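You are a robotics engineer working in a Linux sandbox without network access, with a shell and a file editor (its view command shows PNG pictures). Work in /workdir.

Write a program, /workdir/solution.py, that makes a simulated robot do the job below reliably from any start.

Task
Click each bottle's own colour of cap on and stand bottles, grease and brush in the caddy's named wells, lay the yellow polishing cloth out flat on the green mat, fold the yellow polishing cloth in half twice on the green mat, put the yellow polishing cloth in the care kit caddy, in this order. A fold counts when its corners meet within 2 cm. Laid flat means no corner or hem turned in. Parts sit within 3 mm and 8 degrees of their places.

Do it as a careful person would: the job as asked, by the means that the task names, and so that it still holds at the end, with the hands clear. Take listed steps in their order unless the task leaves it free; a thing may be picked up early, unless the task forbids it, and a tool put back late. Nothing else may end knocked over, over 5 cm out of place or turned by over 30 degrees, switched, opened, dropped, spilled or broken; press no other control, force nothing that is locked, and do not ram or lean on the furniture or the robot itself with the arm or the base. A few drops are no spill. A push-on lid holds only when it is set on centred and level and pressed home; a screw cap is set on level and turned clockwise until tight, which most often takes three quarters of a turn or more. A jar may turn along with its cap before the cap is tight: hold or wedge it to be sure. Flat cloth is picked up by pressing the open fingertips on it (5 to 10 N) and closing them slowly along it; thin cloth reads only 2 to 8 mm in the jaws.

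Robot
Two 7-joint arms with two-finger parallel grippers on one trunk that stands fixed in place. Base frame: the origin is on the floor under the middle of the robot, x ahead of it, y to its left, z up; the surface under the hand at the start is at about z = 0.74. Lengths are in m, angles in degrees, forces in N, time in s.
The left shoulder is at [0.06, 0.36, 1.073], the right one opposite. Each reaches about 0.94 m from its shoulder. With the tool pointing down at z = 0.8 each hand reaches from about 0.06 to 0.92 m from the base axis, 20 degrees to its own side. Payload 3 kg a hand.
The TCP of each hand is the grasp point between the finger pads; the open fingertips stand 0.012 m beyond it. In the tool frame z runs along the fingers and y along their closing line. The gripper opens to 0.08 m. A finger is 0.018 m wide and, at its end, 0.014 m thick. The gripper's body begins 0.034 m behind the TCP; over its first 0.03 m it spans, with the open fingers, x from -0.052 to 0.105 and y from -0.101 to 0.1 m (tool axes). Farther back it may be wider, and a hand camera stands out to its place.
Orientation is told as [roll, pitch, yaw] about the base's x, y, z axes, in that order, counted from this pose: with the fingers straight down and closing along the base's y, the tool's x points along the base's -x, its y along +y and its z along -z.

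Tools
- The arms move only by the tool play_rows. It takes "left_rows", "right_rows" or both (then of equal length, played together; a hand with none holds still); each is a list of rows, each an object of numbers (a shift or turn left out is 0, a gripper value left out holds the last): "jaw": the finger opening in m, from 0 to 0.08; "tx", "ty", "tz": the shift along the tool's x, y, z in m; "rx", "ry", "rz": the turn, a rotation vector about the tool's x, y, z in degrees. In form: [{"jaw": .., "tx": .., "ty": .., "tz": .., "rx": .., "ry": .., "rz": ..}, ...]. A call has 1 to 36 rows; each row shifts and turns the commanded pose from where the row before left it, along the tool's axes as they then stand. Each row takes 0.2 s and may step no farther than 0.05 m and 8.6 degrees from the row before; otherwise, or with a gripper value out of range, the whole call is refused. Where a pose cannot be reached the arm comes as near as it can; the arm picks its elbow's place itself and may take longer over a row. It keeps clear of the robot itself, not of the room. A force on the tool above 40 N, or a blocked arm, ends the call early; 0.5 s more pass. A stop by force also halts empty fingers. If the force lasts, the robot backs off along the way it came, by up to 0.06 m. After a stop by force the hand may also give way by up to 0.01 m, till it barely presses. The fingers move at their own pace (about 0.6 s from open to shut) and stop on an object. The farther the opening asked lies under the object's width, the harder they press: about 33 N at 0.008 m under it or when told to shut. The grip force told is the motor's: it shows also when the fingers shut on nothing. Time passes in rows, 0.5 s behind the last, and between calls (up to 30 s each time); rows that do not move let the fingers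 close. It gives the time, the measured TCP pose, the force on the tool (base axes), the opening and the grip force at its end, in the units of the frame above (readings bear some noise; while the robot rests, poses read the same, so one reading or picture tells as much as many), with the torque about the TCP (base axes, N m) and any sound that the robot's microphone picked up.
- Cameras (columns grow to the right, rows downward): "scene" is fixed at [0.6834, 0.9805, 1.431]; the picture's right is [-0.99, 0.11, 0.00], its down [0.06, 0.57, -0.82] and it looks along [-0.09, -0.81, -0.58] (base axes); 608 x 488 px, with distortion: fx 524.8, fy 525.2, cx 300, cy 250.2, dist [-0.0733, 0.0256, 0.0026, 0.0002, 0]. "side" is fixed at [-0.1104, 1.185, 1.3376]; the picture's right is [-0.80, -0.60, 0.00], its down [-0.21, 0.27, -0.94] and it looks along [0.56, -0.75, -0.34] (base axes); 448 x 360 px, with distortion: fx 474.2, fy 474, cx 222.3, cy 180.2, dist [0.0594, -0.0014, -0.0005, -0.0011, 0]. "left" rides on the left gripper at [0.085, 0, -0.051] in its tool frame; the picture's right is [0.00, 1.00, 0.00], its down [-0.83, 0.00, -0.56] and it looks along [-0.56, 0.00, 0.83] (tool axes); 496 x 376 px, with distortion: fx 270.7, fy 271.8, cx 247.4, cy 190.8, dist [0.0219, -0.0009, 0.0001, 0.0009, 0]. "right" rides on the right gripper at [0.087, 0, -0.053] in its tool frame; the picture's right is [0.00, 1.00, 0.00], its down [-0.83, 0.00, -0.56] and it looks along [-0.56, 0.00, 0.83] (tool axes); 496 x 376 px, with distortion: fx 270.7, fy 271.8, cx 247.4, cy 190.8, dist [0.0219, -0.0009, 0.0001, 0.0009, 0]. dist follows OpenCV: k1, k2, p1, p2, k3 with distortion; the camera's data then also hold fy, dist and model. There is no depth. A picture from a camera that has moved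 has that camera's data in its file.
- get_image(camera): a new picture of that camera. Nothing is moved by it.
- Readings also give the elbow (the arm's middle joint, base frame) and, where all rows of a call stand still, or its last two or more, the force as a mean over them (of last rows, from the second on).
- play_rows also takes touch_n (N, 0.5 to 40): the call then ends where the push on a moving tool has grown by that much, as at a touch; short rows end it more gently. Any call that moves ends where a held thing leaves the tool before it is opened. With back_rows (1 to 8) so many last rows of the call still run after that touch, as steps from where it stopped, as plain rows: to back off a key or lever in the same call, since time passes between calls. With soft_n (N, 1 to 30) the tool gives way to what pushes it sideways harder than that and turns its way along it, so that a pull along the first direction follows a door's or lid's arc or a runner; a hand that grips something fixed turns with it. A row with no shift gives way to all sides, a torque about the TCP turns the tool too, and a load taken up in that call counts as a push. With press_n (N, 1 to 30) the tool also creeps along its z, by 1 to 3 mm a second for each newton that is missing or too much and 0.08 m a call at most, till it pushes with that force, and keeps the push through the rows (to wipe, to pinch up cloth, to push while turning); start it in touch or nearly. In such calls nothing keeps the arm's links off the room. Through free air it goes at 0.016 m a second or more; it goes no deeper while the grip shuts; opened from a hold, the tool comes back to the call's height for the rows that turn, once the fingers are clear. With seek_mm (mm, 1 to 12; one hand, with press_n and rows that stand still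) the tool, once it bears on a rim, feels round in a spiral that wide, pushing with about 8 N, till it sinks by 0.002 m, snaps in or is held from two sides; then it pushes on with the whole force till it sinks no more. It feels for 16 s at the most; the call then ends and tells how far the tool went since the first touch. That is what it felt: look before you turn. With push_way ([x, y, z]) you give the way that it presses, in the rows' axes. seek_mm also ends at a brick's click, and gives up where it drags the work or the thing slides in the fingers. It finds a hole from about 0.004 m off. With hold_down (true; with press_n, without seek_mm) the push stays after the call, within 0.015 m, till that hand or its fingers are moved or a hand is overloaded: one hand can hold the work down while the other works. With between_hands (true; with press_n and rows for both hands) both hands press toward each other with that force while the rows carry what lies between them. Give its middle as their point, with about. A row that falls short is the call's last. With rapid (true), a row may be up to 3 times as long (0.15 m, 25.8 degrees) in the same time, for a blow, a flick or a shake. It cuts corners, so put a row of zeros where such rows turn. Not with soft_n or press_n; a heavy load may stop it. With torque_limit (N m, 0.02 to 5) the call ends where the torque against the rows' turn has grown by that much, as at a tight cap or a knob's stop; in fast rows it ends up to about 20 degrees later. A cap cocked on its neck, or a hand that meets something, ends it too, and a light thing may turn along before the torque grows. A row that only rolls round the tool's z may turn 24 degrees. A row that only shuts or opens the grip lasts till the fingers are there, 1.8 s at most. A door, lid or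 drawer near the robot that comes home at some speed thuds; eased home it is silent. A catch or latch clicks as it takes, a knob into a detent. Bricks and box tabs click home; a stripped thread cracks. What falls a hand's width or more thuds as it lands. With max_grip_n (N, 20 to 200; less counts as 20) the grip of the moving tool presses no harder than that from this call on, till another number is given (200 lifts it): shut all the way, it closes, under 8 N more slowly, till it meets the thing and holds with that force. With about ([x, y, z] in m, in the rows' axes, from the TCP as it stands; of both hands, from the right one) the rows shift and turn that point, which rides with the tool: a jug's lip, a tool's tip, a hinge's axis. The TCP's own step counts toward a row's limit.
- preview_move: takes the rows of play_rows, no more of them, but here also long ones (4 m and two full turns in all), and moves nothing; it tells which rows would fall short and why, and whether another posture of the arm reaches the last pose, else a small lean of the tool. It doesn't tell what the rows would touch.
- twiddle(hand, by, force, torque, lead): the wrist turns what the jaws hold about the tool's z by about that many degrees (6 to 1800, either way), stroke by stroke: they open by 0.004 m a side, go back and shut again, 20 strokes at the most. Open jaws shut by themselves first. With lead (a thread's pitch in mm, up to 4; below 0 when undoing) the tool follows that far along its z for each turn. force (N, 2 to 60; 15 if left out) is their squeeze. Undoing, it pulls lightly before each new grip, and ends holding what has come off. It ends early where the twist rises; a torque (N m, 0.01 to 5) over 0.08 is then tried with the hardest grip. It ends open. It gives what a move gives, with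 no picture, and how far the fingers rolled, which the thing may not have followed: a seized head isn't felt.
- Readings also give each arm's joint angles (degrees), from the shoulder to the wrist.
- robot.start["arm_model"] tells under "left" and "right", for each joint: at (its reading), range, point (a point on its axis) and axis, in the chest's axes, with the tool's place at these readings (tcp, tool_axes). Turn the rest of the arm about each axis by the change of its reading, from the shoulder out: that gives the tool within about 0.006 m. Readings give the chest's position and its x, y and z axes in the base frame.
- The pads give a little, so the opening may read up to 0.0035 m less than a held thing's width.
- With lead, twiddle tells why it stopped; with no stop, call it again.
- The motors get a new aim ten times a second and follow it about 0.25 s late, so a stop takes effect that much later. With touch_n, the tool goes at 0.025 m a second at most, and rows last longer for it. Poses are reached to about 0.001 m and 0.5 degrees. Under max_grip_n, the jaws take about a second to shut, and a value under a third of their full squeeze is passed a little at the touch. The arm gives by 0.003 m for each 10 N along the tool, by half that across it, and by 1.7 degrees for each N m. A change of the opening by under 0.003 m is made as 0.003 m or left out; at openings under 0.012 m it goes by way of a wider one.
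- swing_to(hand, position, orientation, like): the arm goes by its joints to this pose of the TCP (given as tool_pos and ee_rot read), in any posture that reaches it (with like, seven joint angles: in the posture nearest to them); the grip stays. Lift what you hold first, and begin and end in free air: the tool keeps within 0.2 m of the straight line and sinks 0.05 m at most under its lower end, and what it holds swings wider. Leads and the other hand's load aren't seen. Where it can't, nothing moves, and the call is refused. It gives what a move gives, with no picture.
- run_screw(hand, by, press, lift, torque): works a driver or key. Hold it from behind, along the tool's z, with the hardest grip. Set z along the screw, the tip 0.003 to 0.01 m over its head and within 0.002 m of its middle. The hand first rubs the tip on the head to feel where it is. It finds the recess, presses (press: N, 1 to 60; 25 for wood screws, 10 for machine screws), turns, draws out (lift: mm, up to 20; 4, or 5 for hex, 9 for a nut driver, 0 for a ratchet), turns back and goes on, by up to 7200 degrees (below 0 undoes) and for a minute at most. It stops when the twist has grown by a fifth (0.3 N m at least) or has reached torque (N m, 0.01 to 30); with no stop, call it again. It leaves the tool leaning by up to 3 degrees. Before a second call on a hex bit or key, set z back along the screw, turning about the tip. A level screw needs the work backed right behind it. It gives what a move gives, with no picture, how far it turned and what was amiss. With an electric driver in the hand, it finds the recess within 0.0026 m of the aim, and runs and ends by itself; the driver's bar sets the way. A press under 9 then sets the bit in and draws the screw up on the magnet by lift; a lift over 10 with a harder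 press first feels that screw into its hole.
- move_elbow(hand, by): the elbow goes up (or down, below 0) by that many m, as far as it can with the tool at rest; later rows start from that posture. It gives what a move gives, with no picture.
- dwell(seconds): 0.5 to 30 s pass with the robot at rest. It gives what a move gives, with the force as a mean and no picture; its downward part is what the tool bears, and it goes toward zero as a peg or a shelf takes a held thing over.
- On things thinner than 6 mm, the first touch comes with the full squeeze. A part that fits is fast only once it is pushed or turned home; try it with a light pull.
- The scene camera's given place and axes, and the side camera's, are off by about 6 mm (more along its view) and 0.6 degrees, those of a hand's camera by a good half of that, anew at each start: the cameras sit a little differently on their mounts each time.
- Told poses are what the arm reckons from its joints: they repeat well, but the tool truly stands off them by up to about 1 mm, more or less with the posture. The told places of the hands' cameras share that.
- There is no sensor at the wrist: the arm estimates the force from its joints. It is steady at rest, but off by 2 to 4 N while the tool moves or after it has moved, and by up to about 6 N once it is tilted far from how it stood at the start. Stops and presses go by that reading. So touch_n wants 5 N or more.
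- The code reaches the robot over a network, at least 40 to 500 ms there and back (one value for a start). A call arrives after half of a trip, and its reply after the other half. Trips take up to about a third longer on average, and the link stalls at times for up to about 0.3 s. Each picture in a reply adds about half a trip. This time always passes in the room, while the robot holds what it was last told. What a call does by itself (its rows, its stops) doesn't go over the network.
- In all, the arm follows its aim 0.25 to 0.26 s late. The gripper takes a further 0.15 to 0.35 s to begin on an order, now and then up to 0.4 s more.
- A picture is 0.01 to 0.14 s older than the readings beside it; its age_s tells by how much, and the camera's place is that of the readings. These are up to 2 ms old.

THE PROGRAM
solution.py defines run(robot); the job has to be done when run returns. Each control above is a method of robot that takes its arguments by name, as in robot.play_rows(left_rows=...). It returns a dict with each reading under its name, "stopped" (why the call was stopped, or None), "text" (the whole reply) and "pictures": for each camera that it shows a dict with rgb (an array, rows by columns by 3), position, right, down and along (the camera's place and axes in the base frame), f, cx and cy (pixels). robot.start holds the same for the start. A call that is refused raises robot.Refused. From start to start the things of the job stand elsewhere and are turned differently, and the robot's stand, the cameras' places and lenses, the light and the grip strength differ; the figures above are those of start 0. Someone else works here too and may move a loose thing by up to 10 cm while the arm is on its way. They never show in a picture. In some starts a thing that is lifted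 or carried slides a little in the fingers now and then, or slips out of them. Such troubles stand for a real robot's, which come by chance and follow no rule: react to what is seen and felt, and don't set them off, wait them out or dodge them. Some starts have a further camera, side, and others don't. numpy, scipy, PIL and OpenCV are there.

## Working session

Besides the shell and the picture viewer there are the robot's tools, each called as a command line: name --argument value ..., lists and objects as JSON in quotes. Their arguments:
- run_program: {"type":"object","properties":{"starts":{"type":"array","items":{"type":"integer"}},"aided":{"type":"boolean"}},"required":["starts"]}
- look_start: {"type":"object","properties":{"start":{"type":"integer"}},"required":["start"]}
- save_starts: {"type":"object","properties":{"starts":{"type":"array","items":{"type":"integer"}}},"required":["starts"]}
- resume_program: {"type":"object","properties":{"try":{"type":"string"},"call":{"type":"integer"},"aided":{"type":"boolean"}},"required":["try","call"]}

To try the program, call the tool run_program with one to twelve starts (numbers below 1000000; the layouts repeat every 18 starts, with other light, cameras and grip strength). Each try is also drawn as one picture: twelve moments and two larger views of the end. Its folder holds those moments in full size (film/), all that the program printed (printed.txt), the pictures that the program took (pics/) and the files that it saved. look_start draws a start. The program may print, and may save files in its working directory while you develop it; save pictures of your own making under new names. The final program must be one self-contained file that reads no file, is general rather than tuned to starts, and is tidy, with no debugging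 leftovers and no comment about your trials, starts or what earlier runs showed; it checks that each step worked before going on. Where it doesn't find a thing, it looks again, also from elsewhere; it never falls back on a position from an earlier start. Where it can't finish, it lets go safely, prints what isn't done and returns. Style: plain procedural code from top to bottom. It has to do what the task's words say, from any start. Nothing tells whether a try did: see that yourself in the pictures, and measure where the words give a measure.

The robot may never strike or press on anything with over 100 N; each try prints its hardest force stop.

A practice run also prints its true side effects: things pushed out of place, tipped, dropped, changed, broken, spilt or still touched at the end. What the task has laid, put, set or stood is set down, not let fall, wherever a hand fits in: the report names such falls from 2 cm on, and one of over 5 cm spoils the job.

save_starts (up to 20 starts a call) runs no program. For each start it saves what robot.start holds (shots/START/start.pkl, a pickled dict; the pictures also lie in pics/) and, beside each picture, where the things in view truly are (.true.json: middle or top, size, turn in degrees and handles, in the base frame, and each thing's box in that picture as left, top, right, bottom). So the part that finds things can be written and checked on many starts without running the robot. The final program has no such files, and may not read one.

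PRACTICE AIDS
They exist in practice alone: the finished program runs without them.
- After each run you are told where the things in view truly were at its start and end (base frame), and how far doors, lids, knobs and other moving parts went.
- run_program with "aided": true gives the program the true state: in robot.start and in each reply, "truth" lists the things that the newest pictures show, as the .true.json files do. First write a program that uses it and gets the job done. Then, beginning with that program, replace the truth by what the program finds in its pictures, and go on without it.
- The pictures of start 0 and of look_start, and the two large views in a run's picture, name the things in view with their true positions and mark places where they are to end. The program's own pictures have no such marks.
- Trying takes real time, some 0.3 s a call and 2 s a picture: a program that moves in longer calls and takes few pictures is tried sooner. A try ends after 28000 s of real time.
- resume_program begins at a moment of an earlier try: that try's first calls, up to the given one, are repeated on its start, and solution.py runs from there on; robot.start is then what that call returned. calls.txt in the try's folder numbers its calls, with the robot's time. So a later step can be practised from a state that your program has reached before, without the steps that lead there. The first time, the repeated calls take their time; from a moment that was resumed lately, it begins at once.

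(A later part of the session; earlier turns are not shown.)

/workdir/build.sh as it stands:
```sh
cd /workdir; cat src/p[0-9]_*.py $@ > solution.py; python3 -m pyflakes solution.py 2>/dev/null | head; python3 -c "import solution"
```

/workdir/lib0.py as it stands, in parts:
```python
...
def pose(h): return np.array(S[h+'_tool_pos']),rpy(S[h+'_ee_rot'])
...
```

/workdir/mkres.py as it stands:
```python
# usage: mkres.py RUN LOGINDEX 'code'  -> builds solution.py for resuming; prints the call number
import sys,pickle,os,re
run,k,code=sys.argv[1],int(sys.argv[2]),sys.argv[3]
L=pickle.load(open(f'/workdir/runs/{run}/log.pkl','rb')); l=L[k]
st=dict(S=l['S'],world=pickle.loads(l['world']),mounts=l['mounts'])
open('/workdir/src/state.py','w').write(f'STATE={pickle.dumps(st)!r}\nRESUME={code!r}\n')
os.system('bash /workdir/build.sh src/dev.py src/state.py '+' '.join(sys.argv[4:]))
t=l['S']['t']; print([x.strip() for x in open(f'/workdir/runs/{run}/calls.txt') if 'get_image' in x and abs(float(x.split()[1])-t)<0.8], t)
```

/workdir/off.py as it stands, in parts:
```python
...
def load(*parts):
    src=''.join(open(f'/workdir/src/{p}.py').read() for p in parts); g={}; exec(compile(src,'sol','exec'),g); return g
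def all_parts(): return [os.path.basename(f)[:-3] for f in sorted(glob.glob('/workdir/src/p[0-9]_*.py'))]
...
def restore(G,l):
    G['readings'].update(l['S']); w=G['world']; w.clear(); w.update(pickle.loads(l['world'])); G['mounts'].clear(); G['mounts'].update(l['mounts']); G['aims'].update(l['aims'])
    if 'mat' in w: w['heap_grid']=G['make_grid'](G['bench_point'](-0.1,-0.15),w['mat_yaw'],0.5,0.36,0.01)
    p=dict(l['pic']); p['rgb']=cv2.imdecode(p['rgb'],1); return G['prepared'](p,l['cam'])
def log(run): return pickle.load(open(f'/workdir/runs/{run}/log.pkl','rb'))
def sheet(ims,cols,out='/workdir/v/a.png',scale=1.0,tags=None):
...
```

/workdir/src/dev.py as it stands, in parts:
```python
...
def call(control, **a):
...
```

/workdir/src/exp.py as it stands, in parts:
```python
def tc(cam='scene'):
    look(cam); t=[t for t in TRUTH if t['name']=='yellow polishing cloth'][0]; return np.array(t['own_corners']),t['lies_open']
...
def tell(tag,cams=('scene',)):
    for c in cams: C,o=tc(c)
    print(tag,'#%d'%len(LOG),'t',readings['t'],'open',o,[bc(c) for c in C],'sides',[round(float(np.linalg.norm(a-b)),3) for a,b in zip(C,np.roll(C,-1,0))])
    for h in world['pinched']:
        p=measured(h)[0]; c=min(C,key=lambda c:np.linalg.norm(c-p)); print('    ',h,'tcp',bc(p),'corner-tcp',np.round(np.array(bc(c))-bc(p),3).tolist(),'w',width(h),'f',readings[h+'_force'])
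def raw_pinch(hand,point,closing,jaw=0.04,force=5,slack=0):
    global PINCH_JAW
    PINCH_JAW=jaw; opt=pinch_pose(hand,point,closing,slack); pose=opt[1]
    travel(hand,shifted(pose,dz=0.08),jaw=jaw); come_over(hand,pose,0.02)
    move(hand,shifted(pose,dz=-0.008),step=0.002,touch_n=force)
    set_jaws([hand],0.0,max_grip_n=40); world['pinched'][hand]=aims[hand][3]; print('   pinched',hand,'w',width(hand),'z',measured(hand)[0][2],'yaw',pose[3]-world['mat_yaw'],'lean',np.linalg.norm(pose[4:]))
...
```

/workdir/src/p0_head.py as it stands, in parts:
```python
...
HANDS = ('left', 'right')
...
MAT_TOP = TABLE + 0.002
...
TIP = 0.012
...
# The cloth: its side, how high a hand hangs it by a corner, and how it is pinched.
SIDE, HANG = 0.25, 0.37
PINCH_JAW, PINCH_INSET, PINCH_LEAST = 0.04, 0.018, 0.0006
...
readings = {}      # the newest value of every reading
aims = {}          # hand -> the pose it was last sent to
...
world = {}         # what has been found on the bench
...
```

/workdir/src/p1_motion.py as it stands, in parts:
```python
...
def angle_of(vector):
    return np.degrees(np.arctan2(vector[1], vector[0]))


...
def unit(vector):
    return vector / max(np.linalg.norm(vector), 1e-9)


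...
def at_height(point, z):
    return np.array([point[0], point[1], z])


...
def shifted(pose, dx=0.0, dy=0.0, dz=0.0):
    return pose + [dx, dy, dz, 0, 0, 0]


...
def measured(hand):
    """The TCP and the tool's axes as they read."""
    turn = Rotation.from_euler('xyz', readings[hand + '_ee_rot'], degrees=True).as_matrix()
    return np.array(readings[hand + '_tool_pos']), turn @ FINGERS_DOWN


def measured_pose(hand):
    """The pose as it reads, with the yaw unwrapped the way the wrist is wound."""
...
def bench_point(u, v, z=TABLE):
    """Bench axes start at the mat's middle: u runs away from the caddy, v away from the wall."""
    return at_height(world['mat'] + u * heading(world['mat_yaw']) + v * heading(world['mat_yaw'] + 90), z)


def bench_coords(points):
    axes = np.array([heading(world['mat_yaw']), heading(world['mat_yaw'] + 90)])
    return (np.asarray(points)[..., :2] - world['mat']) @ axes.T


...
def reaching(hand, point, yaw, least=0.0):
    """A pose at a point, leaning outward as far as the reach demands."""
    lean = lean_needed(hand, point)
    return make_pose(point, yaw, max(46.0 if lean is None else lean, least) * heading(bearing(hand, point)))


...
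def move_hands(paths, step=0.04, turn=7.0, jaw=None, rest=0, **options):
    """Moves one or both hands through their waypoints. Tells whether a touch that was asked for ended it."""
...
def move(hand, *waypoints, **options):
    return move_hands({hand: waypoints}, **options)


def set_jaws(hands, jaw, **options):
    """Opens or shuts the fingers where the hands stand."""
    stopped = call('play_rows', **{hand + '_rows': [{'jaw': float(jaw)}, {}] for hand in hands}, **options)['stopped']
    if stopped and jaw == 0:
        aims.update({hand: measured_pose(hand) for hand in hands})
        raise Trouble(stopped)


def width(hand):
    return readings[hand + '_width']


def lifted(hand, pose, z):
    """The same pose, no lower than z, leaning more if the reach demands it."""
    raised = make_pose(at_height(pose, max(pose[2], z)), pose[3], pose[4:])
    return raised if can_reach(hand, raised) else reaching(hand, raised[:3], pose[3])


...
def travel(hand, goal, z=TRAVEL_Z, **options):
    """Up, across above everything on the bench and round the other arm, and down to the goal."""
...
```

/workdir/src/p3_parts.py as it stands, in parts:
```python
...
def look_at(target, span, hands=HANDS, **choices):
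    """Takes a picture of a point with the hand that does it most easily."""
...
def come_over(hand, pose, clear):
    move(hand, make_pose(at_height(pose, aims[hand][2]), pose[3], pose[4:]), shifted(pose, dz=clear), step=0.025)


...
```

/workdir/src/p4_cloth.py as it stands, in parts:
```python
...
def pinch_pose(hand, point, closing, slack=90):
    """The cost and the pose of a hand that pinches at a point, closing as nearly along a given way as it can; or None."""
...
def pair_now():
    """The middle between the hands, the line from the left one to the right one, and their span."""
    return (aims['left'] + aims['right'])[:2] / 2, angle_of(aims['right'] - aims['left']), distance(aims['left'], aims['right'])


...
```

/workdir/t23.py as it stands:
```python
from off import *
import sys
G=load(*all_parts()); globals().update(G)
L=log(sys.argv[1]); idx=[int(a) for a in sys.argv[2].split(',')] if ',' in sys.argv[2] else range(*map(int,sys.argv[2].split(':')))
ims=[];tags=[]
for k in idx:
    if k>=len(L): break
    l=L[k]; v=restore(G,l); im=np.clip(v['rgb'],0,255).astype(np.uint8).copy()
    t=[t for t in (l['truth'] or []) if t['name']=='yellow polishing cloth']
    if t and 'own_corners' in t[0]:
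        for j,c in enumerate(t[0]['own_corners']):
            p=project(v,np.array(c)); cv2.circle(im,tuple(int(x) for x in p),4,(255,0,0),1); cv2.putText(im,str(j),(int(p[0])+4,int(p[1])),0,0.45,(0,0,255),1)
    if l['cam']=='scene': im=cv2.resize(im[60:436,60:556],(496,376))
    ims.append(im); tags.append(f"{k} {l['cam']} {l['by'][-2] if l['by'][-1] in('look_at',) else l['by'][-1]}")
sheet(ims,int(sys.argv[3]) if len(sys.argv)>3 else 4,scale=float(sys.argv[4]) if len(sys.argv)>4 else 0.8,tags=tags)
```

```bash
cd /workdir && cut -c1-220 runs/017_start1/out.txt | head -60; python3 t23.py 017_start1 0:28 5 0.7
```

```text
   pinched right w 0.0026 z 0.7578 yaw 7.8152935467669025 lean 10.0
   pinched left w 0.0017 z 0.7562 yaw 7.815293546766895 lean 0.0
lifted #3 t 586.5 open 0.77 [[0.026, 0.105, 0.001], [0.051, -0.086, 0.058], [-0.199, -0.111, 0.052], [-0.167, 0.103, 0.004]] sides [0.2, 0.252, 0.221, 0.193]
     right tcp [-0.182, -0.109, 0.055] corner-tcp [-0.017, -0.002, -0.003] w 0.0026 f [-1.4, 0.2, 0.3]
     left tcp [0.048, -0.086, 0.053] corner-tcp [0.003, 0.0, 0.005] w 0.0017 f [-0.8, -0.2, -0.6]
hang #6 t 592.6 open 0.14 [[0.025, 0.176, 0.038], [0.025, 0.165, 0.295], [-0.217, 0.161, 0.287], [-0.172, 0.16, 0.06]] sides [0.257, 0.243, 0.231, 0.199]
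     right tcp [-0.2, 0.164, 0.291] corner-tcp [-0.017, -0.003, -0.004] w 0.0026 f [0.0, -0.3, 0.3]
     left tcp [0.023, 0.164, 0.291] corner-tcp [0.002, 0.001, 0.004] w 0.0017 f [0.2, -0.6, -1.4]
landed #8 t 599.9 open 0.85 [[0.036, 0.123, 0.001], [0.025, -0.123, 0.019], [-0.218, -0.127, 0.016], [-0.173, 0.087, 0.005]] sides [0.247, 0.243, 0.219, 0.212]
     right tcp [-0.2, -0.124, 0.016] corner-tcp [-0.018, -0.003, 0.0] w 0.0026 f [-1.2, -0.6, 3.0]
     left tcp [0.022, -0.123, 0.015] corner-tcp [0.003, 0.0, 0.004] w 0.0017 f [-0.6, 0.6, 2.0]
opened #10 t 602.3 open 0.86 [[0.035, 0.124, 0.001], [0.04, -0.127, 0.011], [-0.218, -0.141, 0.012], [-0.172, 0.088, 0.005]] sides [0.251, 0.258, 0.233, 0.21]
     right tcp [-0.201, -0.124, 0.015] corner-tcp [-0.017, -0.017, -0.003] w 0.0296 f [-1.8, -0.6, 1.7]
     left tcp [0.022, -0.123, 0.015] corner-tcp [0.018, -0.004, -0.004] w 0.0299 f [-0.5, 0.7, 1.9]
up #12 t 604.5 open 0.89 [[0.035, 0.124, 0.001], [0.042, -0.139, 0.01], [-0.221, -0.145, 0.013], [-0.172, 0.088, 0.005]] sides [0.263, 0.263, 0.238, 0.21]
   pinched right w 0.0 z 0.7584 yaw 9.874059251757387 lean 19.999999999999996
   pinched left w 0.0017 z 0.7562 yaw -35.125940748242584 lean 0.0
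lifted #15 t 636.6 open 0.89 [[0.029, 0.115, 0.05], [0.058, -0.125, 0.01], [-0.208, -0.146, 0.014], [-0.169, 0.085, 0.003]] sides [0.245, 0.267, 0.235, 0.206]
     right tcp [-0.162, 0.09, 0.056] corner-tcp [-0.007, -0.005, -0.053] w 0.0 f [-1.8, 0.4, -0.3]
     left tcp [0.028, 0.115, 0.053] corner-tcp [0.001, 0.0, -0.003] w 0.0017 f [-0.6, 0.1, -0.7]
hang #18 t 642.0 open 0.22 [[0.03, -0.166, 0.286], [0.083, -0.209, 0.025], [-0.137, -0.079, 0.008], [0.044, -0.19, 0.06]] sides [0.27, 0.255, 0.218, 0.228]
     right tcp [-0.2, -0.165, 0.291] corner-tcp [0.23, -0.001, -0.005] w 0.0 f [-1.4, 0.3, 0.4]
     left tcp [0.029, -0.166, 0.289] corner-tcp [0.001, 0.0, -0.003] w 0.0017 f [-0.1, -0.8, 1.0]
landed #20 t 649.7 open 0.45 [[0.028, 0.115, 0.013], [0.087, -0.112, 0.008], [-0.134, -0.055, 0.008], [0.104, -0.042, 0.022]] sides [0.234, 0.228, 0.238, 0.175]
     right tcp [-0.2, 0.116, 0.016] corner-tcp [0.066, -0.171, -0.008] w 0.0 f [-1.0, 0.0, 1.4]
     left tcp [0.027, 0.115, 0.016] corner-tcp [0.001, 0.0, -0.003] w 0.0017 f [0.2, -0.2, 4.2]
opened #22 t 652.0 open 0.45 [[0.023, 0.103, 0.016], [0.095, -0.113, 0.008], [-0.133, -0.054, 0.009], [0.105, -0.043, 0.022]] sides [0.228, 0.236, 0.238, 0.168]
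     right tcp [-0.2, 0.116, 0.016] corner-tcp [0.067, -0.17, -0.007] w 0.0299 f [-1.4, 0.0, 1.6]
     left tcp [0.027, 0.115, 0.016] corner-tcp [-0.004, -0.012, 0.0] w 0.0296 f [0.6, -0.3, 1.0]
up #24 t 654.0 open 0.46 [[0.02, 0.108, 0.027], [0.095, -0.113, 0.008], [-0.133, -0.054, 0.008], [0.105, -0.043, 0.022]] sides [0.235, 0.236, 0.238, 0.174]
Traceback (most recent call last):
  File "solution.py", line 1502, in run
    try: (resumed if STATE else _run)(r)
         ~~~~~~~~~~~~~~~~~~~~~~~~~~~~^^^
  File "solution.py", line 1497, in resumed
    exec(RESUME)
    ~~~~^^^^^^^^
  File "<string>", line 1, in <module>
  File "solution.py", line 1543, in exp1
    relay(-1,{'right':(0.004,0.008,0,0.03),'left':(0.013,0.013,0,0.04)},Q)
    ~~~~~^^^^^^^^^^^^^^^^^^^^^^^^^^^^^^^^^^^^^^^^^^^^^^^^^^^^^^^^^^^^^^^^^
  File "solution.py", line 1530, in relay
    a,b,turn,jaw=spec[h]; raw_pinch(h,c[:2]+a*inw+s*b*along,angle_of(inw*np.cos(np.radians(turn))+s*along*np.sin(np.radians(turn))),jaw)
                          ~~~~~~~~~^^^^^^^^^^^^^^^^^^^^^^^^^^^^^^^^^^^^^^^^^^^^^^^^^^^^^^^^^^^^^^^^^^^^^^^^^^^^^^^^^^^^^^^^^^^^^^^^^^^^^
  File "solution.py", line 1519, in raw_pinch
    PINCH_JAW=jaw; opt=pinch_pose(hand,point,closing,slack); pose=opt[1]
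                                                                  ~~~^^^
TypeError: 'NoneType' object is not subscriptable
{'right': array([ 1.1982646 , -0.75065407, -2.80459652, -0.35052866, -0.18890562,
       -0.02610292]), 'left': array([-0.92077149, -0.45032097,  1.36324931, -0.17164588, -0.14608484,
        0.16809985])}
```

View /workdir/v/a.png

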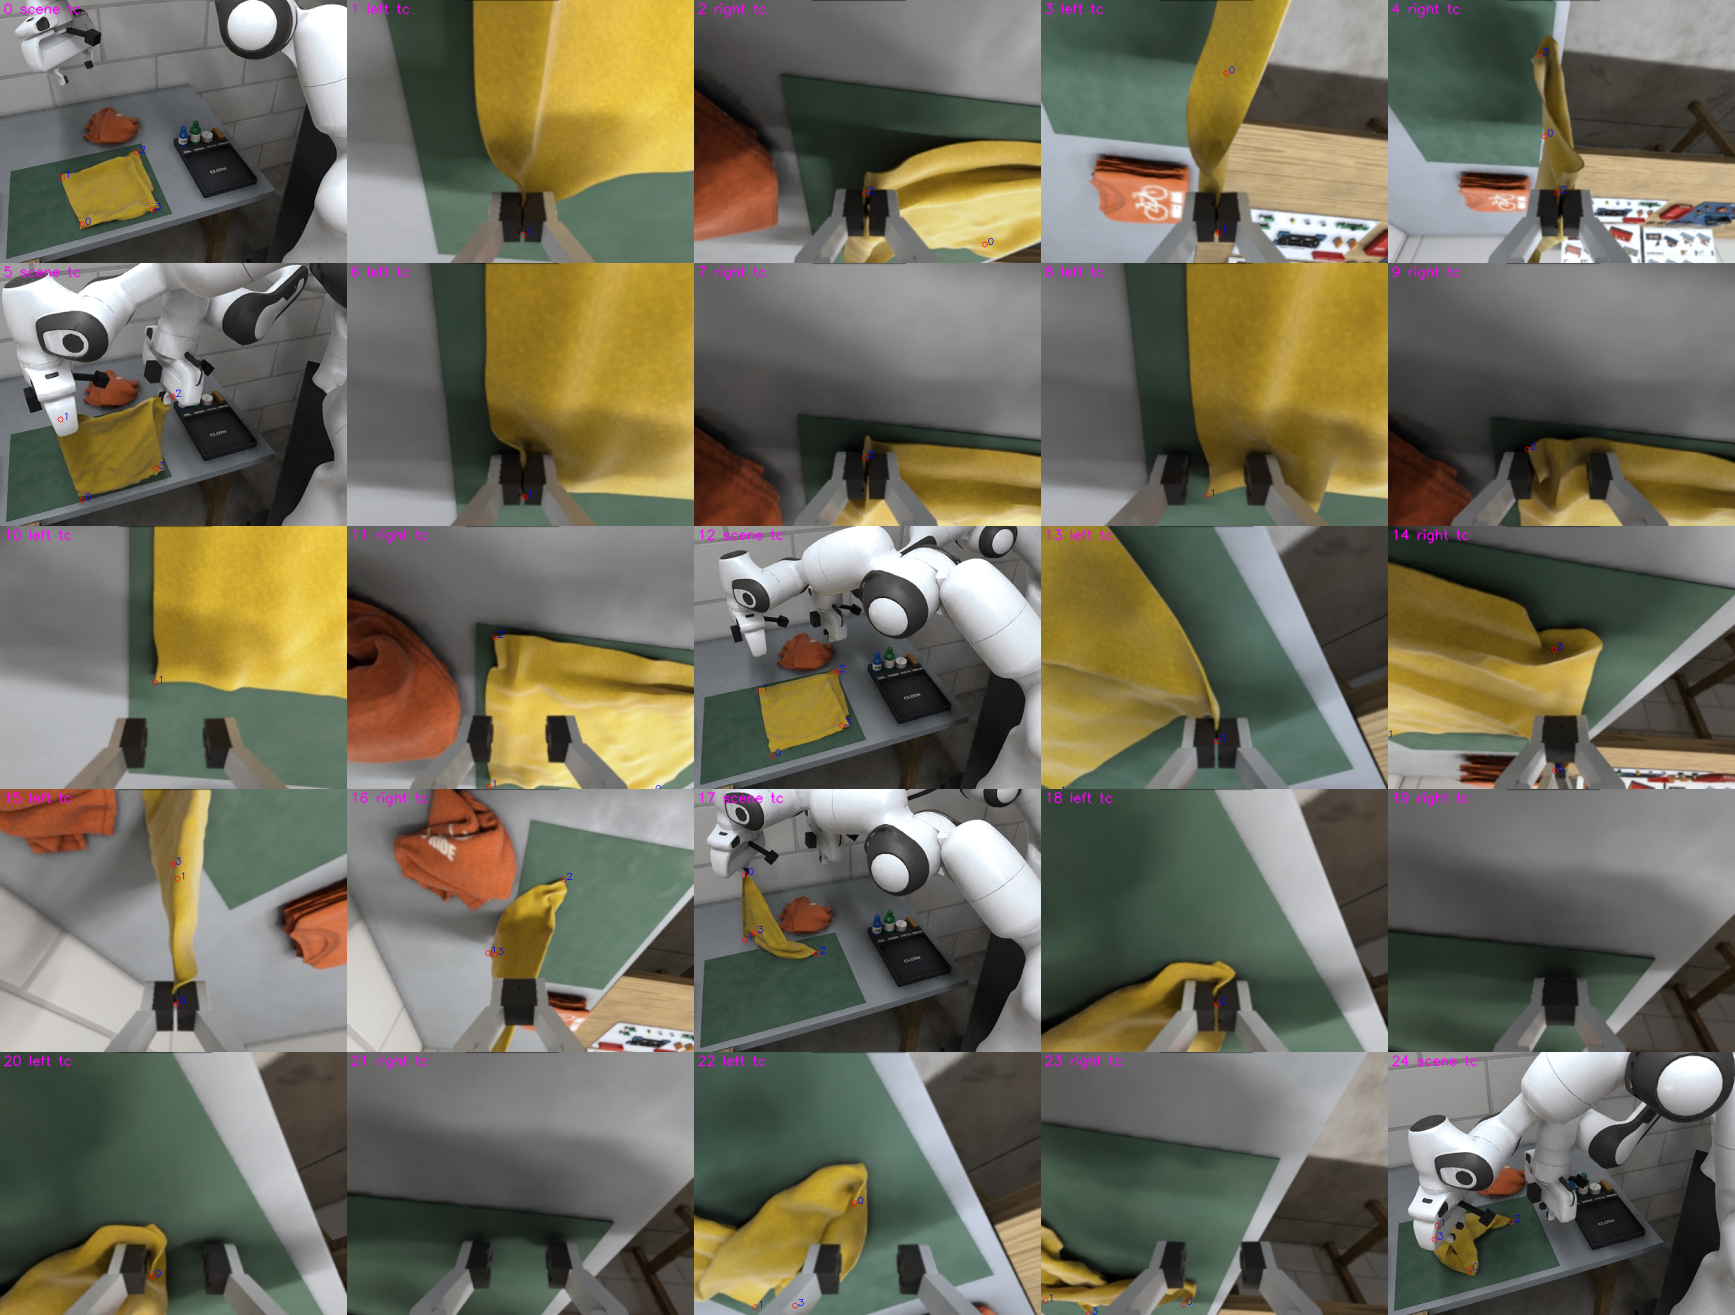

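```bash
cd /workdir && cat > t25.py <<'EOF'
from off import *
import sys
G=load(*all_parts()); globals().update(G)
L=log(sys.argv[1]); ims=[]
for a in sys.argv[2:]:
    k,x,y,s=map(int,a.split(','))
    v=restore(G,L[k]); im=v['rgb']; h=s*3//4; x=min(max(x-s//2,0),im.shape[1]-s); y=min(max(y-h//2,0),im.shape[0]-h)
    ims.append(cv2.resize(im[y:y+h,x:x+s],(600,450),interpolation=cv2.INTER_CUBIC))
sheet(ims,3,tags=sys.argv[2:])
EOF
python3 t25.py 017_start1 4,250,170,300 5,240,270,240 12,230,330,220 14,250,200,400 11,330,250,330 10,330,200,400
```

```text
(no output)
```

View /workdir/v/a.png

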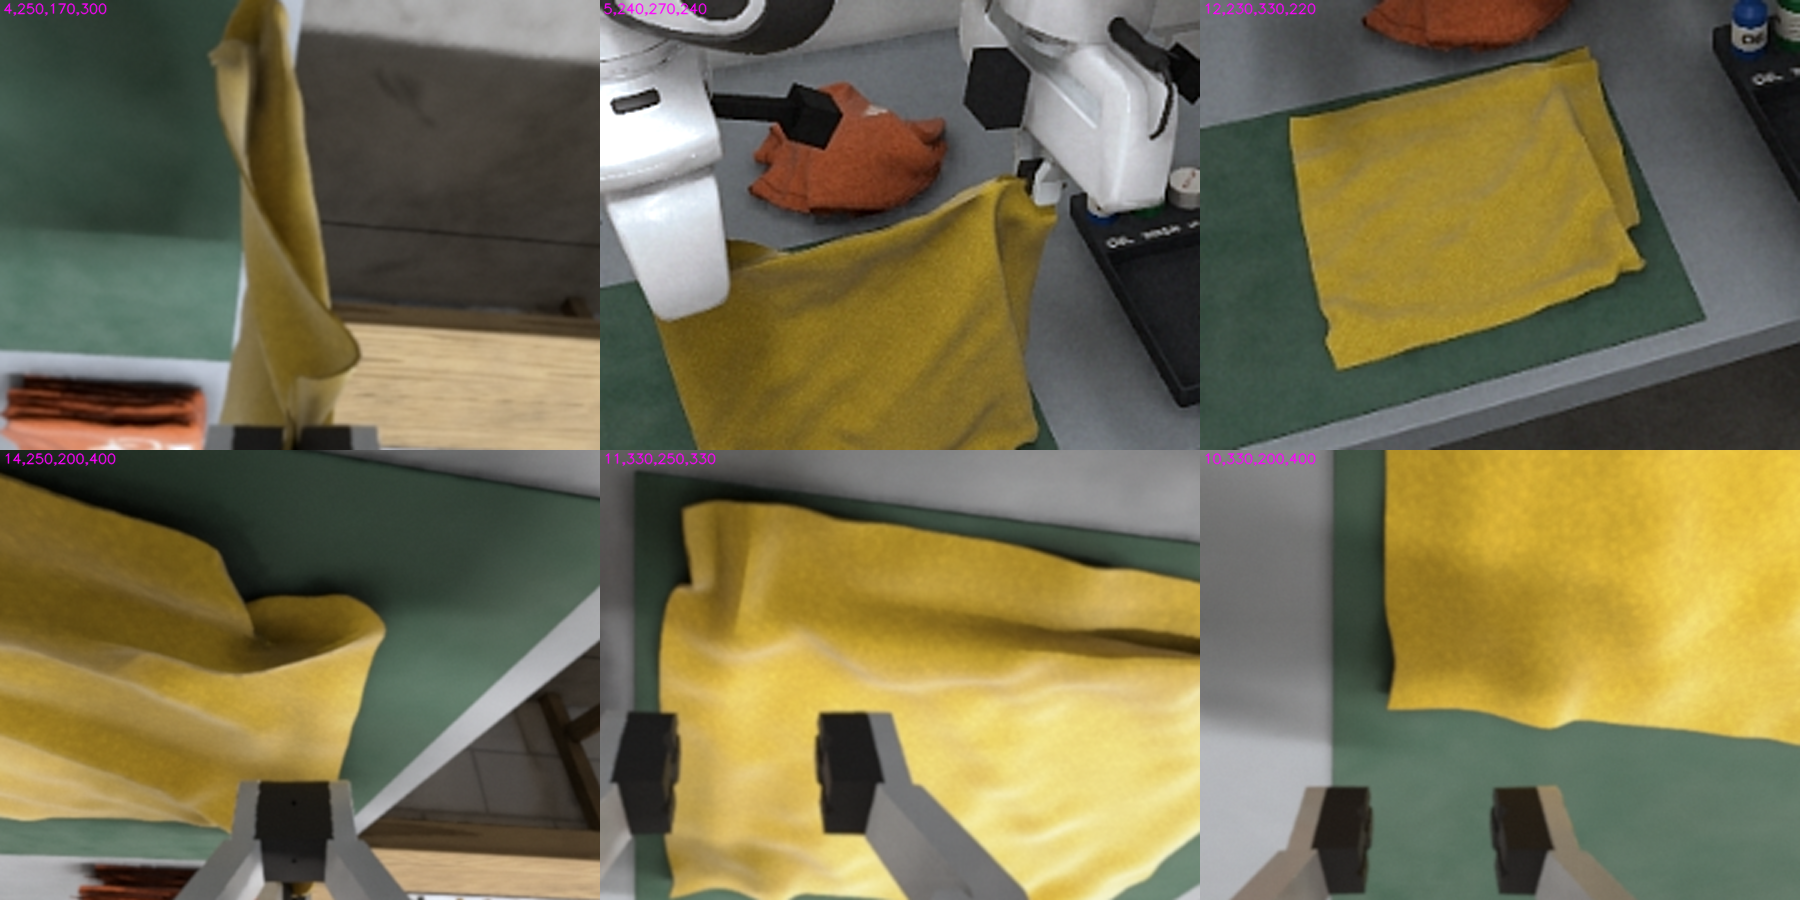

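```bash
cd /workdir && sed -i 's/SIDE, HANG = 0.25, 0.37/SIDE, HANG = 0.26, 0.37/' src/p0_head.py && python3 - <<'EOF'
s=open('src/exp.py').read()
s=s[:s.index('def raw_pinch')]+'''
def raw_pinch(hand,point,closing,jaw=0.04,force=5,slack=0,press=7):
    global PINCH_JAW
    PINCH_JAW=jaw; opt=pinch_pose(hand,point,closing,slack) or pinch_pose(hand,point,closing,45); pose=opt[1]
    travel(hand,shifted(pose,dz=0.08),jaw=jaw); come_over(hand,pose,0.02); f0=readings[hand+'_force']
    move(hand,shifted(pose,dz=-0.008),step=0.002,touch_n=force); f1=readings[hand+'_force']; z1=measured(hand)[0][2]
    call('play_rows',**{hand+'_rows':[{},{},{},{'jaw':0.0},{}]},max_grip_n=40,**({'press_n':press} if press else {})); aims[hand]=measured_pose(hand)
    world['pinched'][hand]=aims[hand][3]; print('   pinched',hand,'w',width(hand),'z',z1,measured(hand)[0][2],'yaw %.0f'%(pose[3]-world['mat_yaw']),'lean %.0f'%np.linalg.norm(pose[4:]),f0,f1,readings[hand+'_force'],'off',np.round(aims[hand][:2]-pose[:2],4))
def bpose(hand,u,v,up): return reaching(hand,bench_point(u,v,MAT_TOP+up),aims[hand][3])
def both(path,us,**o): move_hands({h:[bpose(h,us[h],v,up) for v,up in path] for h in HANDS},**o)
def take_side(sign,a=0.004,b=0.01,jaw=0.04):
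    C,_=tc(); two=sorted(sorted(C,key=lambda c:-sign*bench_coords(c)[1])[:2],key=lambda c:bench_coords(c)[0])
    along=unit((two[1]-two[0])[:2]); inw=np.array([-along[1],along[0]]); inw*=np.sign(inw@(C.mean(0)-two[0])[:2])
    for h,c,s in zip(('right','left'),two,(1,-1)): raw_pinch(h,c[:2]+a*inw+s*b*along,angle_of(inw),jaw)
    return C,two,along,inw
def let(hands,cams=HANDS):
    set_jaws(hands,0.03); move_hands({h:[shifted(aims[h],dz=0.06)] for h in hands},step=0.02); world['pinched'].clear(); tell('up',cams)
    move_hands({h:[lifted(h,aims[h],aims[h][2]+0.1)] for h in hands},step=0.03)
def relay(sign,shake=False):
    take_side(sign); us={'right':-0.2,'left':0.03}
    move_hands({h:[shifted(aims[h],dz=0.04)] for h in HANDS},step=0.02)
    both([(0.0,0.2),(-sign*0.165,0.29)],us,step=0.025,rest=4); tell('hang')
    move('left',bpose('left',0.09,-sign*0.165,0.29),step=0.003,touch_n=5); tell('taut',(*HANDS,'scene')); print('span',pair_now()[2])
    us['left']=bench_coords(aims['left'])[0]-0.005
    both([(-sign*0.165,0.29)]+[(sign*v,up) for v,up in [(-0.105,0.225),(0.1,0.035),(0.125,TIP+0.004)]],us,step=0.015); tell('landed')
    let(HANDS,(*HANDS,'scene'))
def exp2():
    relay(-1); relay(1)
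'''
open('src/exp.py','w').write(s)
EOF
python3 mkres.py 017_start1 12 'exp2()' src/exp.py
```

```text
['263 607.0 s get_image'] 606.7
```

resume_program --try "017_start1" --call 263 --aided true

```text
start 1: the program ran to its end; ended at 705 s after 50 calls; force stops 0; side effects: none; picture: runs/018_start1/film.png
truly, at the start (base frame, m): oil bottle middle [0.608, 0.11, 0.784], turned -133.0 degrees; wash bottle middle [0.654, 0.0, 0.789], turned 94.0 degrees; grease tub middle [0.544, 0.149, 0.759], turned -122.0 degrees; chain brush middle [0.477, 0.229, 0.758], turned -60.0 degrees; bottle cap middle [0.408, 0.288, 0.75], turned -146.0 degrees; bottle cap middle [0.438, 0.323, 0.75], turned 42.0 degrees; yellow polishing cloth middle [0.632, -0.114, 0.755], its own corners [[0.617, -0.138, 0.741], [0.556, -0.068, 0.741], [0.617, -0.172, 0.759], [0.7, -0.228, 0.741]], 28% lying open; green mat top [0.709, 0.38, 0.742], turned 135.0 degrees; care kit caddy top [0.377, 0.121, 0.744], turned -135.0 degrees; care kit caddy middle [0.408, 0.09, 0.751], turned -135.0 degrees; orange t-shirt middle [0.799, 0.089, 0.762], its own corners (two of the hem, then the upper outer ends) [[0.818, 0.141, 0.743], [0.8, 0.082, 0.742], [0.732, 0.11, 0.741], [0.911, 0.039, 0.741]], the middle of its top edge [0.792, 0.032, 0.742], 22% lying open
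truly, at the end (base frame, m): oil bottle middle [0.524, 0.071, 0.788], turned -133.0 degrees; wash bottle middle [0.493, 0.039, 0.793], turned 104.0 degrees; grease tub middle [0.46, 0.007, 0.763], turned -92.0 degrees; chain brush middle [0.429, -0.026, 0.762], turned -135.0 degrees; bottle cap middle [0.524, 0.071, 0.826], turned -167.0 degrees; bottle cap middle [0.493, 0.039, 0.836], turned 12.0 degrees; yellow polishing cloth middle [0.61, 0.313, 0.745], its own corners [[0.628, 0.498, 0.743], [0.8, 0.303, 0.75], [0.593, 0.126, 0.747], [0.44, 0.332, 0.741]], 91% lying open; green mat top [0.709, 0.38, 0.742], turned 135.0 degrees; care kit caddy top [0.377, 0.121, 0.744], turned -135.0 degrees; care kit caddy middle [0.408, 0.09, 0.751], turned -135.0 degrees; folded orange t-shirt middle [0.94, 0.648, 0.792], turned -135.0 degrees; folded orange t-shirt middle [0.949, 0.638, 0.771], turned -134.0 degrees; folded orange t-shirt middle [0.945, 0.646, 0.75], turned -136.0 degrees; orange t-shirt middle [0.799, 0.089, 0.762], its own corners (two of the hem, then the upper outer ends) [[0.818, 0.141, 0.743], [0.8, 0.082, 0.742], [0.732, 0.11, 0.741], [0.911, 0.039, 0.741]], the middle of its top edge [0.792, 0.032, 0.742], 22% lying open
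```

```bash
cd /workdir && cut -c1-220 runs/018_start1/out.txt | head -60; python3 t23.py 018_start1 0:28 5 0.7
```

```text
   pinched right w 0.0026 z 0.758 0.7579 yaw 1 lean 20 [-2.1, -1.1, 1.2] [0.5, 0.2, 0.9] [-2.3, -1.1, 6.6] off [0.0021 0.0016]
   pinched left w 0.0017 z 0.7558 0.7559 yaw 1 lean 0 [-0.7, 1.0, 0.8] [0.1, -0.6, 2.5] [0.0, -0.2, 7.0] off [0.0004 0.0004]
hang #2 t 635.9 open 0.13 [[0.039, 0.188, 0.032], [0.031, 0.165, 0.294], [-0.214, 0.165, 0.287], [-0.181, 0.162, 0.053]] sides [0.263, 0.245, 0.236, 0.222]
     right tcp [-0.2, 0.165, 0.29] corner-tcp [-0.014, 0.0, -0.003] w 0.0026 f [0.2, -0.3, 0.5]
     left tcp [0.029, 0.165, 0.29] corner-tcp [0.002, 0.0, 0.004] w 0.0017 f [0.0, -1.5, -1.1]
taut #5 t 638.9 open 0.12 [[0.052, 0.172, 0.034], [0.054, 0.165, 0.293], [-0.212, 0.163, 0.287], [-0.175, 0.153, 0.053]] sides [0.259, 0.266, 0.237, 0.229]
     right tcp [-0.199, 0.164, 0.29] corner-tcp [-0.013, -0.001, -0.003] w 0.0026 f [0.7, 1.1, 0.3]
     left tcp [0.052, 0.165, 0.289] corner-tcp [0.002, 0.0, 0.004] w 0.0017 f [-1.0, -2.7, -0.4]
span 0.2523776241841177
landed #6 t 646.4 open 0.88 [[0.054, 0.115, 0.001], [0.052, -0.125, 0.022], [-0.214, -0.125, 0.018], [-0.175, 0.083, 0.001]] sides [0.241, 0.266, 0.213, 0.231]
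     right tcp [-0.199, -0.125, 0.019] corner-tcp [-0.015, 0.0, -0.001] w 0.0026 f [-0.9, 2.2, 4.9]
     left tcp [0.05, -0.125, 0.018] corner-tcp [0.002, 0.0, 0.004] w 0.0017 f [-2.7, -1.0, 1.5]
up #9 t 650.6 open 0.9 [[0.054, 0.115, 0.001], [0.061, -0.149, 0.007], [-0.208, -0.151, 0.008], [-0.175, 0.083, 0.001]] sides [0.265, 0.269, 0.237, 0.231]
   pinched right w 0.007 z 0.7578 0.7577 yaw 8 lean 20 [-1.2, -0.8, 0.8] [-1.0, -0.3, 1.6] [-0.7, -1.5, 7.7] off [0.0022 0.0018]
   pinched left w 0.0023 z 0.756 0.756 yaw 8 lean 0 [-0.8, 0.1, 0.4] [0.7, 0.1, 2.5] [0.3, -2.0, 7.5] off [ 0.0012 -0.0002]
hang #11 t 684.9 open 0.09 [[0.036, -0.167, 0.279], [0.011, -0.19, 0.037], [-0.254, -0.201, 0.057], [-0.223, -0.156, 0.299]] sides [0.244, 0.266, 0.248, 0.26]
     right tcp [-0.198, -0.164, 0.291] corner-tcp [-0.025, 0.008, 0.008] w 0.0029 f [8.3, 8.4, 0.8]
     left tcp [0.025, -0.168, 0.29] corner-tcp [0.011, 0.001, -0.011] w 0.0023 f [-10.3, -7.7, 1.2]
taut #14 t 686.8 open 0.08 [[0.036, -0.168, 0.28], [0.012, -0.178, 0.035], [-0.256, -0.192, 0.058], [-0.216, -0.153, 0.302]] sides [0.246, 0.269, 0.25, 0.254]
     right tcp [-0.197, -0.164, 0.292] corner-tcp [-0.019, 0.011, 0.01] w 0.0029 f [4.7, 4.3, 0.3]
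     left tcp [0.025, -0.169, 0.29] corner-tcp [0.011, 0.001, -0.01] w 0.0023 f [-4.5, -4.7, 0.8]
span 0.22525525362304308
landed #15 t 694.3 open 0.87 [[0.032, 0.128, 0.003], [0.009, -0.119, 0.008], [-0.263, -0.095, 0.007], [-0.221, 0.134, 0.027]] sides [0.248, 0.273, 0.234, 0.255]
     right tcp [-0.2, 0.124, 0.019] corner-tcp [-0.021, 0.01, 0.008] w 0.0032 f [4.4, 2.7, 3.2]
     left tcp [0.022, 0.126, 0.015] corner-tcp [0.01, 0.002, -0.012] w 0.0023 f [-3.6, -4.2, 0.3]
up #18 t 702.7 open 0.91 [[0.023, 0.141, 0.001], [0.007, -0.118, 0.008], [-0.265, -0.097, 0.005], [-0.227, 0.157, -0.001]] sides [0.26, 0.272, 0.257, 0.251]
{'right': array([ 1.1982646 , -0.75065407, -2.80459652, -0.35052866, -0.18890562,
       -0.02610292]), 'left': array([-0.92077149, -0.45032097,  1.36324931, -0.17164588, -0.14608484,
        0.16809985])}
```

View /workdir/v/a.png

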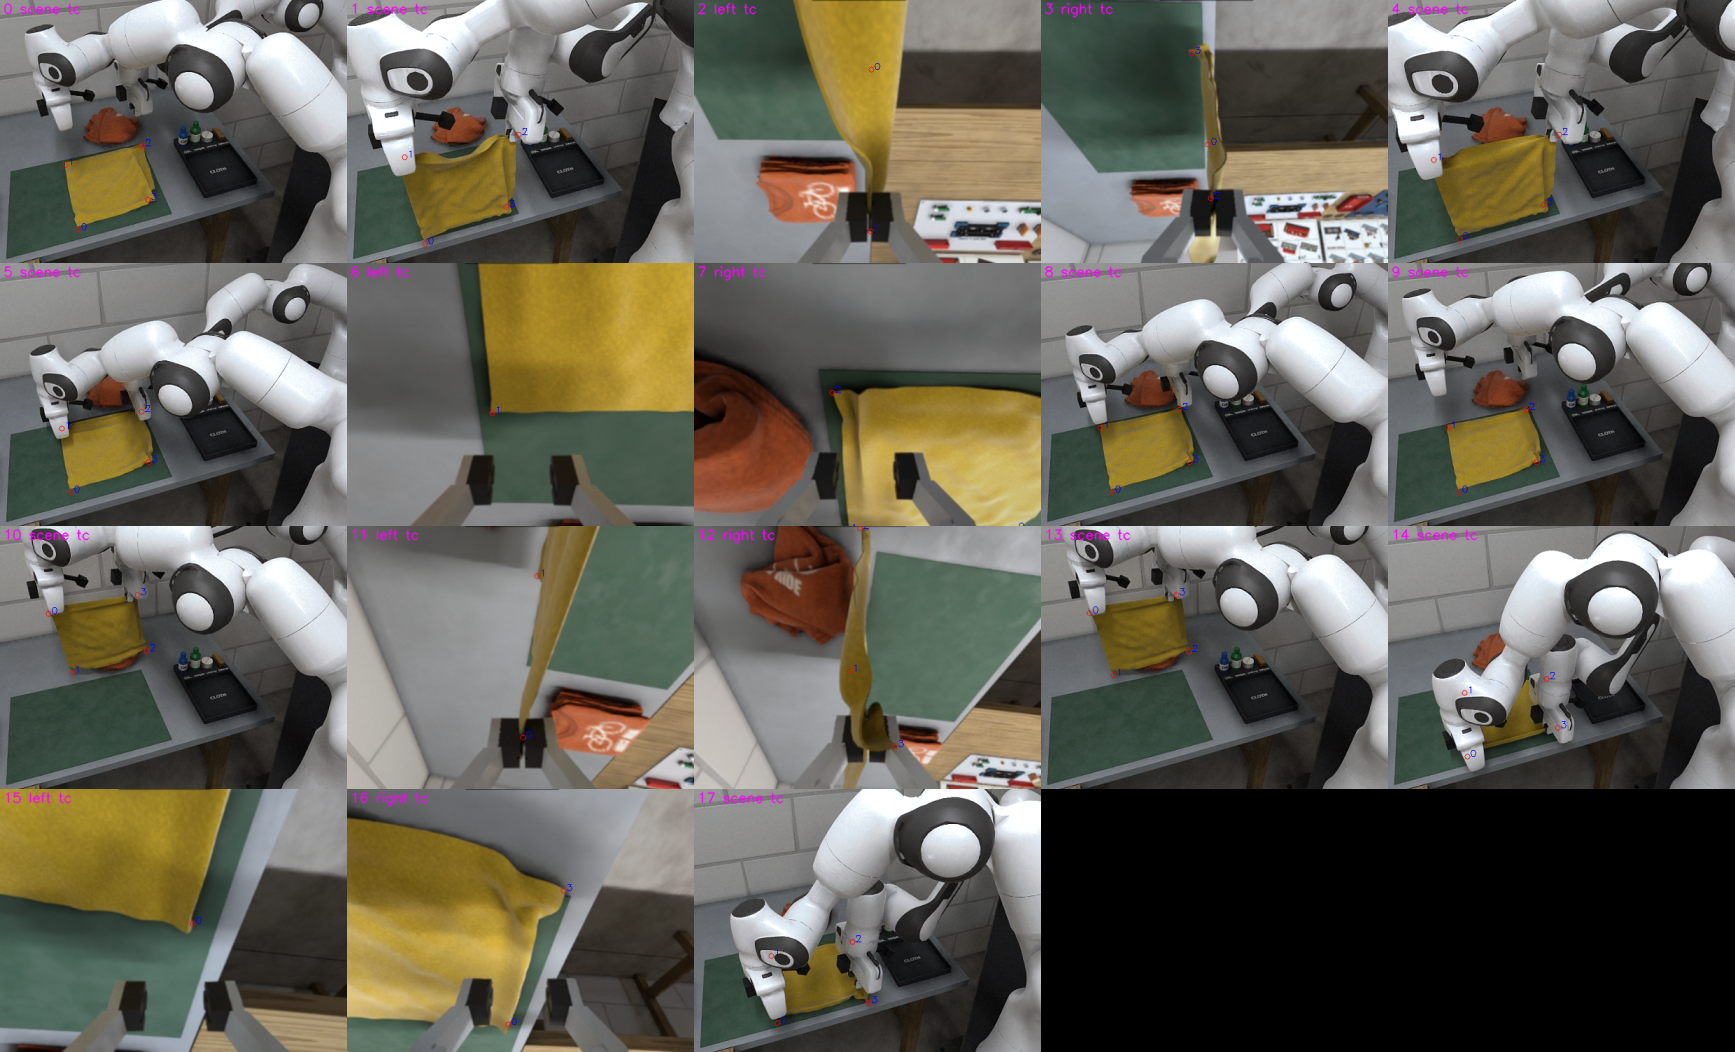

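```bash
cd /workdir && cat >> src/exp.py <<'EOF'
def overview(tag):
    look_at(bench_point(-0.07,0.0),0.40,['left']); tell(tag,('left',))
def fold1(sign,short=0.014,peak=0.11):
    C,two,along,inw=take_side(sign); far=sorted(sorted(C,key=lambda c:sign*bench_coords(c)[1])[:2],key=lambda c:bench_coords(c)[0])
    paths={}
    for h,c,f,s in zip(('right','left'),two,far,(1,-1)):
        a=aims[h][:2].copy(); b=f[:2]+s*0.008*along-short*inw
        paths[h]=[reaching(h,at_height(a+x*(b-a),MAT_TOP+z),aims[h][3]) for x,z in ((0.0,0.025),(0.1,0.06),(0.3,0.1),(0.5,peak),(0.7,0.09),(0.9,0.045),(1.0,0.022))]
    move_hands({h:paths[h][:4] for h in HANDS},step=0.012); tell('half')
    move_hands({h:paths[h][4:] for h in HANDS},step=0.012); tell('landed',(*HANDS,'scene')); let(HANDS); overview('fold1')
def exp3():
    relay(-1); overview('flat'); fold1(1)
EOF
python3 mkres.py 018_start1 -1 'exp3()' src/exp.py
```

```text
['310 702.9 s get_image', '311 703.3 s get_image'] 702.7
```

resume_program --try "018_start1" --call 313 --aided true

```text
start 1: the program ran to its end; ended at 784 s after 35 calls; force stops 0; side effects: polish cloth is still touched; picture: runs/019_start1/film.png
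truly, at the start (base frame, m): oil bottle middle [0.608, 0.11, 0.784], turned -133.0 degrees; wash bottle middle [0.654, 0.0, 0.789], turned 94.0 degrees; grease tub middle [0.544, 0.149, 0.759], turned -122.0 degrees; chain brush middle [0.477, 0.229, 0.758], turned -60.0 degrees; bottle cap middle [0.408, 0.288, 0.75], turned -146.0 degrees; bottle cap middle [0.438, 0.323, 0.75], turned 42.0 degrees; yellow polishing cloth middle [0.632, -0.114, 0.755], its own corners [[0.617, -0.138, 0.741], [0.556, -0.068, 0.741], [0.617, -0.172, 0.759], [0.7, -0.228, 0.741]], 28% lying open; green mat top [0.709, 0.38, 0.742], turned 135.0 degrees; care kit caddy top [0.377, 0.121, 0.744], turned -135.0 degrees; care kit caddy middle [0.408, 0.09, 0.751], turned -135.0 degrees; orange t-shirt middle [0.799, 0.089, 0.762], its own corners (two of the hem, then the upper outer ends) [[0.818, 0.141, 0.743], [0.8, 0.082, 0.742], [0.732, 0.11, 0.741], [0.911, 0.039, 0.741]], the middle of its top edge [0.792, 0.032, 0.742], 22% lying open
truly, at the end (base frame, m): oil bottle middle [0.524, 0.071, 0.788], turned -133.0 degrees; wash bottle middle [0.493, 0.039, 0.793], turned 104.0 degrees; grease tub middle [0.46, 0.007, 0.763], turned -92.0 degrees; chain brush middle [0.429, -0.026, 0.762], turned -135.0 degrees; bottle cap middle [0.524, 0.071, 0.826], turned -167.0 degrees; bottle cap middle [0.493, 0.039, 0.836], turned 12.0 degrees; yellow polishing cloth middle [0.564, 0.287, 0.75], its own corners [[0.642, 0.317, 0.743], [0.53, 0.331, 0.769], [0.638, 0.136, 0.749], [0.465, 0.3, 0.743]], 34% lying open; green mat top [0.709, 0.38, 0.742], turned 135.0 degrees; care kit caddy top [0.377, 0.121, 0.744], turned -135.0 degrees; care kit caddy middle [0.408, 0.09, 0.751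], turned -135.0 degrees; orange t-shirt middle [0.799, 0.089, 0.762], its own corners (two of the hem, then the upper outer ends) [[0.818, 0.141, 0.743], [0.8, 0.082, 0.742], [0.732, 0.11, 0.741], [0.911, 0.039, 0.741]], the middle of its top edge [0.792, 0.032, 0.742], 22% lying open
.py", line 1520, in raw_pinch
    PINCH_JAW=jaw; opt=pinch_pose(hand,point,closing,slack) or pinch_pose(hand,point,closing,45); pose=opt[1]
                                                                                                       ~~~^^^
TypeError: 'NoneType' object is not subscriptable
```

```bash
cd /workdir && tail -3 runs/018_start1/calls.txt; cut -c1-220 runs/019_start1/out.txt | head -60; python3 t23.py 019_start1 0:28 5 0.7
```

```text
311 703.3 s get_image
312 703.6 s get_image
313 705.3 s play_rows
   pinched right w 0.0017 z 0.7538 0.7536 yaw 176 lean 0 [-0.8, -1.3, 0.7] [-2.2, -1.2, 2.4] [-1.2, -0.1, 7.7] off [0.0004 0.0006]
   pinched left w 0.0 z 0.7565 0.7562 yaw -4 lean 10 [-0.7, 0.4, 0.5] [0.2, 1.2, 2.5] [0.0, 1.8, 6.7] off [-0.0003 -0.0003]
hang #2 t 738.6 open 0.24 [[-0.084, 0.053, 0.002], [-0.22, 0.188, 0.056], [-0.209, 0.167, 0.287], [-0.22, 0.195, 0.027]] sides [0.199, 0.232, 0.262, 0.199]
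     right tcp [-0.2, 0.166, 0.29] corner-tcp [-0.009, 0.001, -0.003] w 0.0017 f [-1.5, -0.4, -0.1]
     left tcp [0.031, 0.166, 0.291] corner-tcp [-0.24, 0.001, -0.004] w 0.0 f [-0.7, -1.4, -0.6]
taut #5 t 743.7 open 0.25 [[-0.084, 0.053, 0.002], [-0.221, 0.189, 0.056], [-0.209, 0.167, 0.287], [-0.221, 0.197, 0.027]] sides [0.2, 0.232, 0.262, 0.201]
     right tcp [-0.2, 0.166, 0.29] corner-tcp [-0.009, 0.001, -0.003] w 0.0017 f [-0.5, 0.2, -0.6]
     left tcp [0.09, 0.164, 0.29] corner-tcp [-0.299, 0.003, -0.003] w 0.0 f [-1.5, -0.2, 0.3]
span 0.29000000000000004
landed #6 t 751.5 open 0.37 [[-0.091, 0.004, 0.003], [-0.163, 0.086, 0.022], [-0.206, -0.124, 0.015], [-0.225, 0.12, -0.001]] sides [0.112, 0.215, 0.245, 0.178]
     right tcp [-0.198, -0.126, 0.017] corner-tcp [-0.008, 0.002, -0.002] w 0.0017 f [-0.7, 0.1, 2.0]
     left tcp [0.084, -0.125, 0.015] corner-tcp [-0.175, 0.129, -0.012] w 0.0 f [-1.2, 0.3, 1.9]
up #9 t 754.7 open 0.37 [[-0.091, 0.004, 0.003], [-0.163, 0.088, 0.023], [-0.207, -0.132, 0.008], [-0.225, 0.12, -0.001]] sides [0.113, 0.225, 0.252, 0.178]
flat #11 t 767.2 open 0.37 [[-0.091, 0.004, 0.003], [-0.163, 0.088, 0.023], [-0.207, -0.132, 0.008], [-0.225, 0.12, -0.001]] sides [0.113, 0.225, 0.252, 0.178]
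   pinched right w 0.0023 z 0.7555 0.7561 yaw -27 lean 10 [-1.0, 0.0, 2.3] [-1.4, -1.0, 1.6] [-3.1, -0.6, 6.7] off [0.0011 0.0009]
Traceback (most recent call last):
  File "solution.py", line 1502, in run
    try: (resumed if STATE else _run)(r)
         ~~~~~~~~~~~~~~~~~~~~~~~~~~~~^^^
  File "solution.py", line 1497, in resumed
    exec(RESUME)
    ~~~~^^^^^^^^
  File "<string>", line 1, in <module>
  File "solution.py", line 1556, in exp3
    relay(-1); overview('flat'); fold1(1)
                                 ~~~~~^^^
  File "solution.py", line 1548, in fold1
    C,two,along,inw=take_side(sign); far=sorted(sorted(C,key=lambda c:sign*bench_coords(c)[1])[:2],key=lambda c:bench_coords(c)[0])
                    ~~~~~~~~~^^^^^^
  File "solution.py", line 1530, in take_side
    for h,c,s in zip(('right','left'),two,(1,-1)): raw_pinch(h,c[:2]+a*inw+s*b*along,angle_of(inw),jaw)
                                                   ~~~~~~~~~^^^^^^^^^^^^^^^^^^^^^^^^^^^^^^^^^^^^^^^^^^^
  File "solution.py", line 1520, in raw_pinch
    PINCH_JAW=jaw; opt=pinch_pose(hand,point,closing,slack) or pinch_pose(hand,point,closing,45); pose=opt[1]
                                                                                                       ~~~^^^
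TypeError: 'NoneType' object is not subscriptable
{'right': array([ 1.1982646 , -0.75065407, -2.80459652, -0.35052866, -0.18890562,
       -0.02610292]), 'left': array([-0.92077149, -0.45032097,  1.36324931, -0.17164588, -0.14608484,
        0.16809985])}
```

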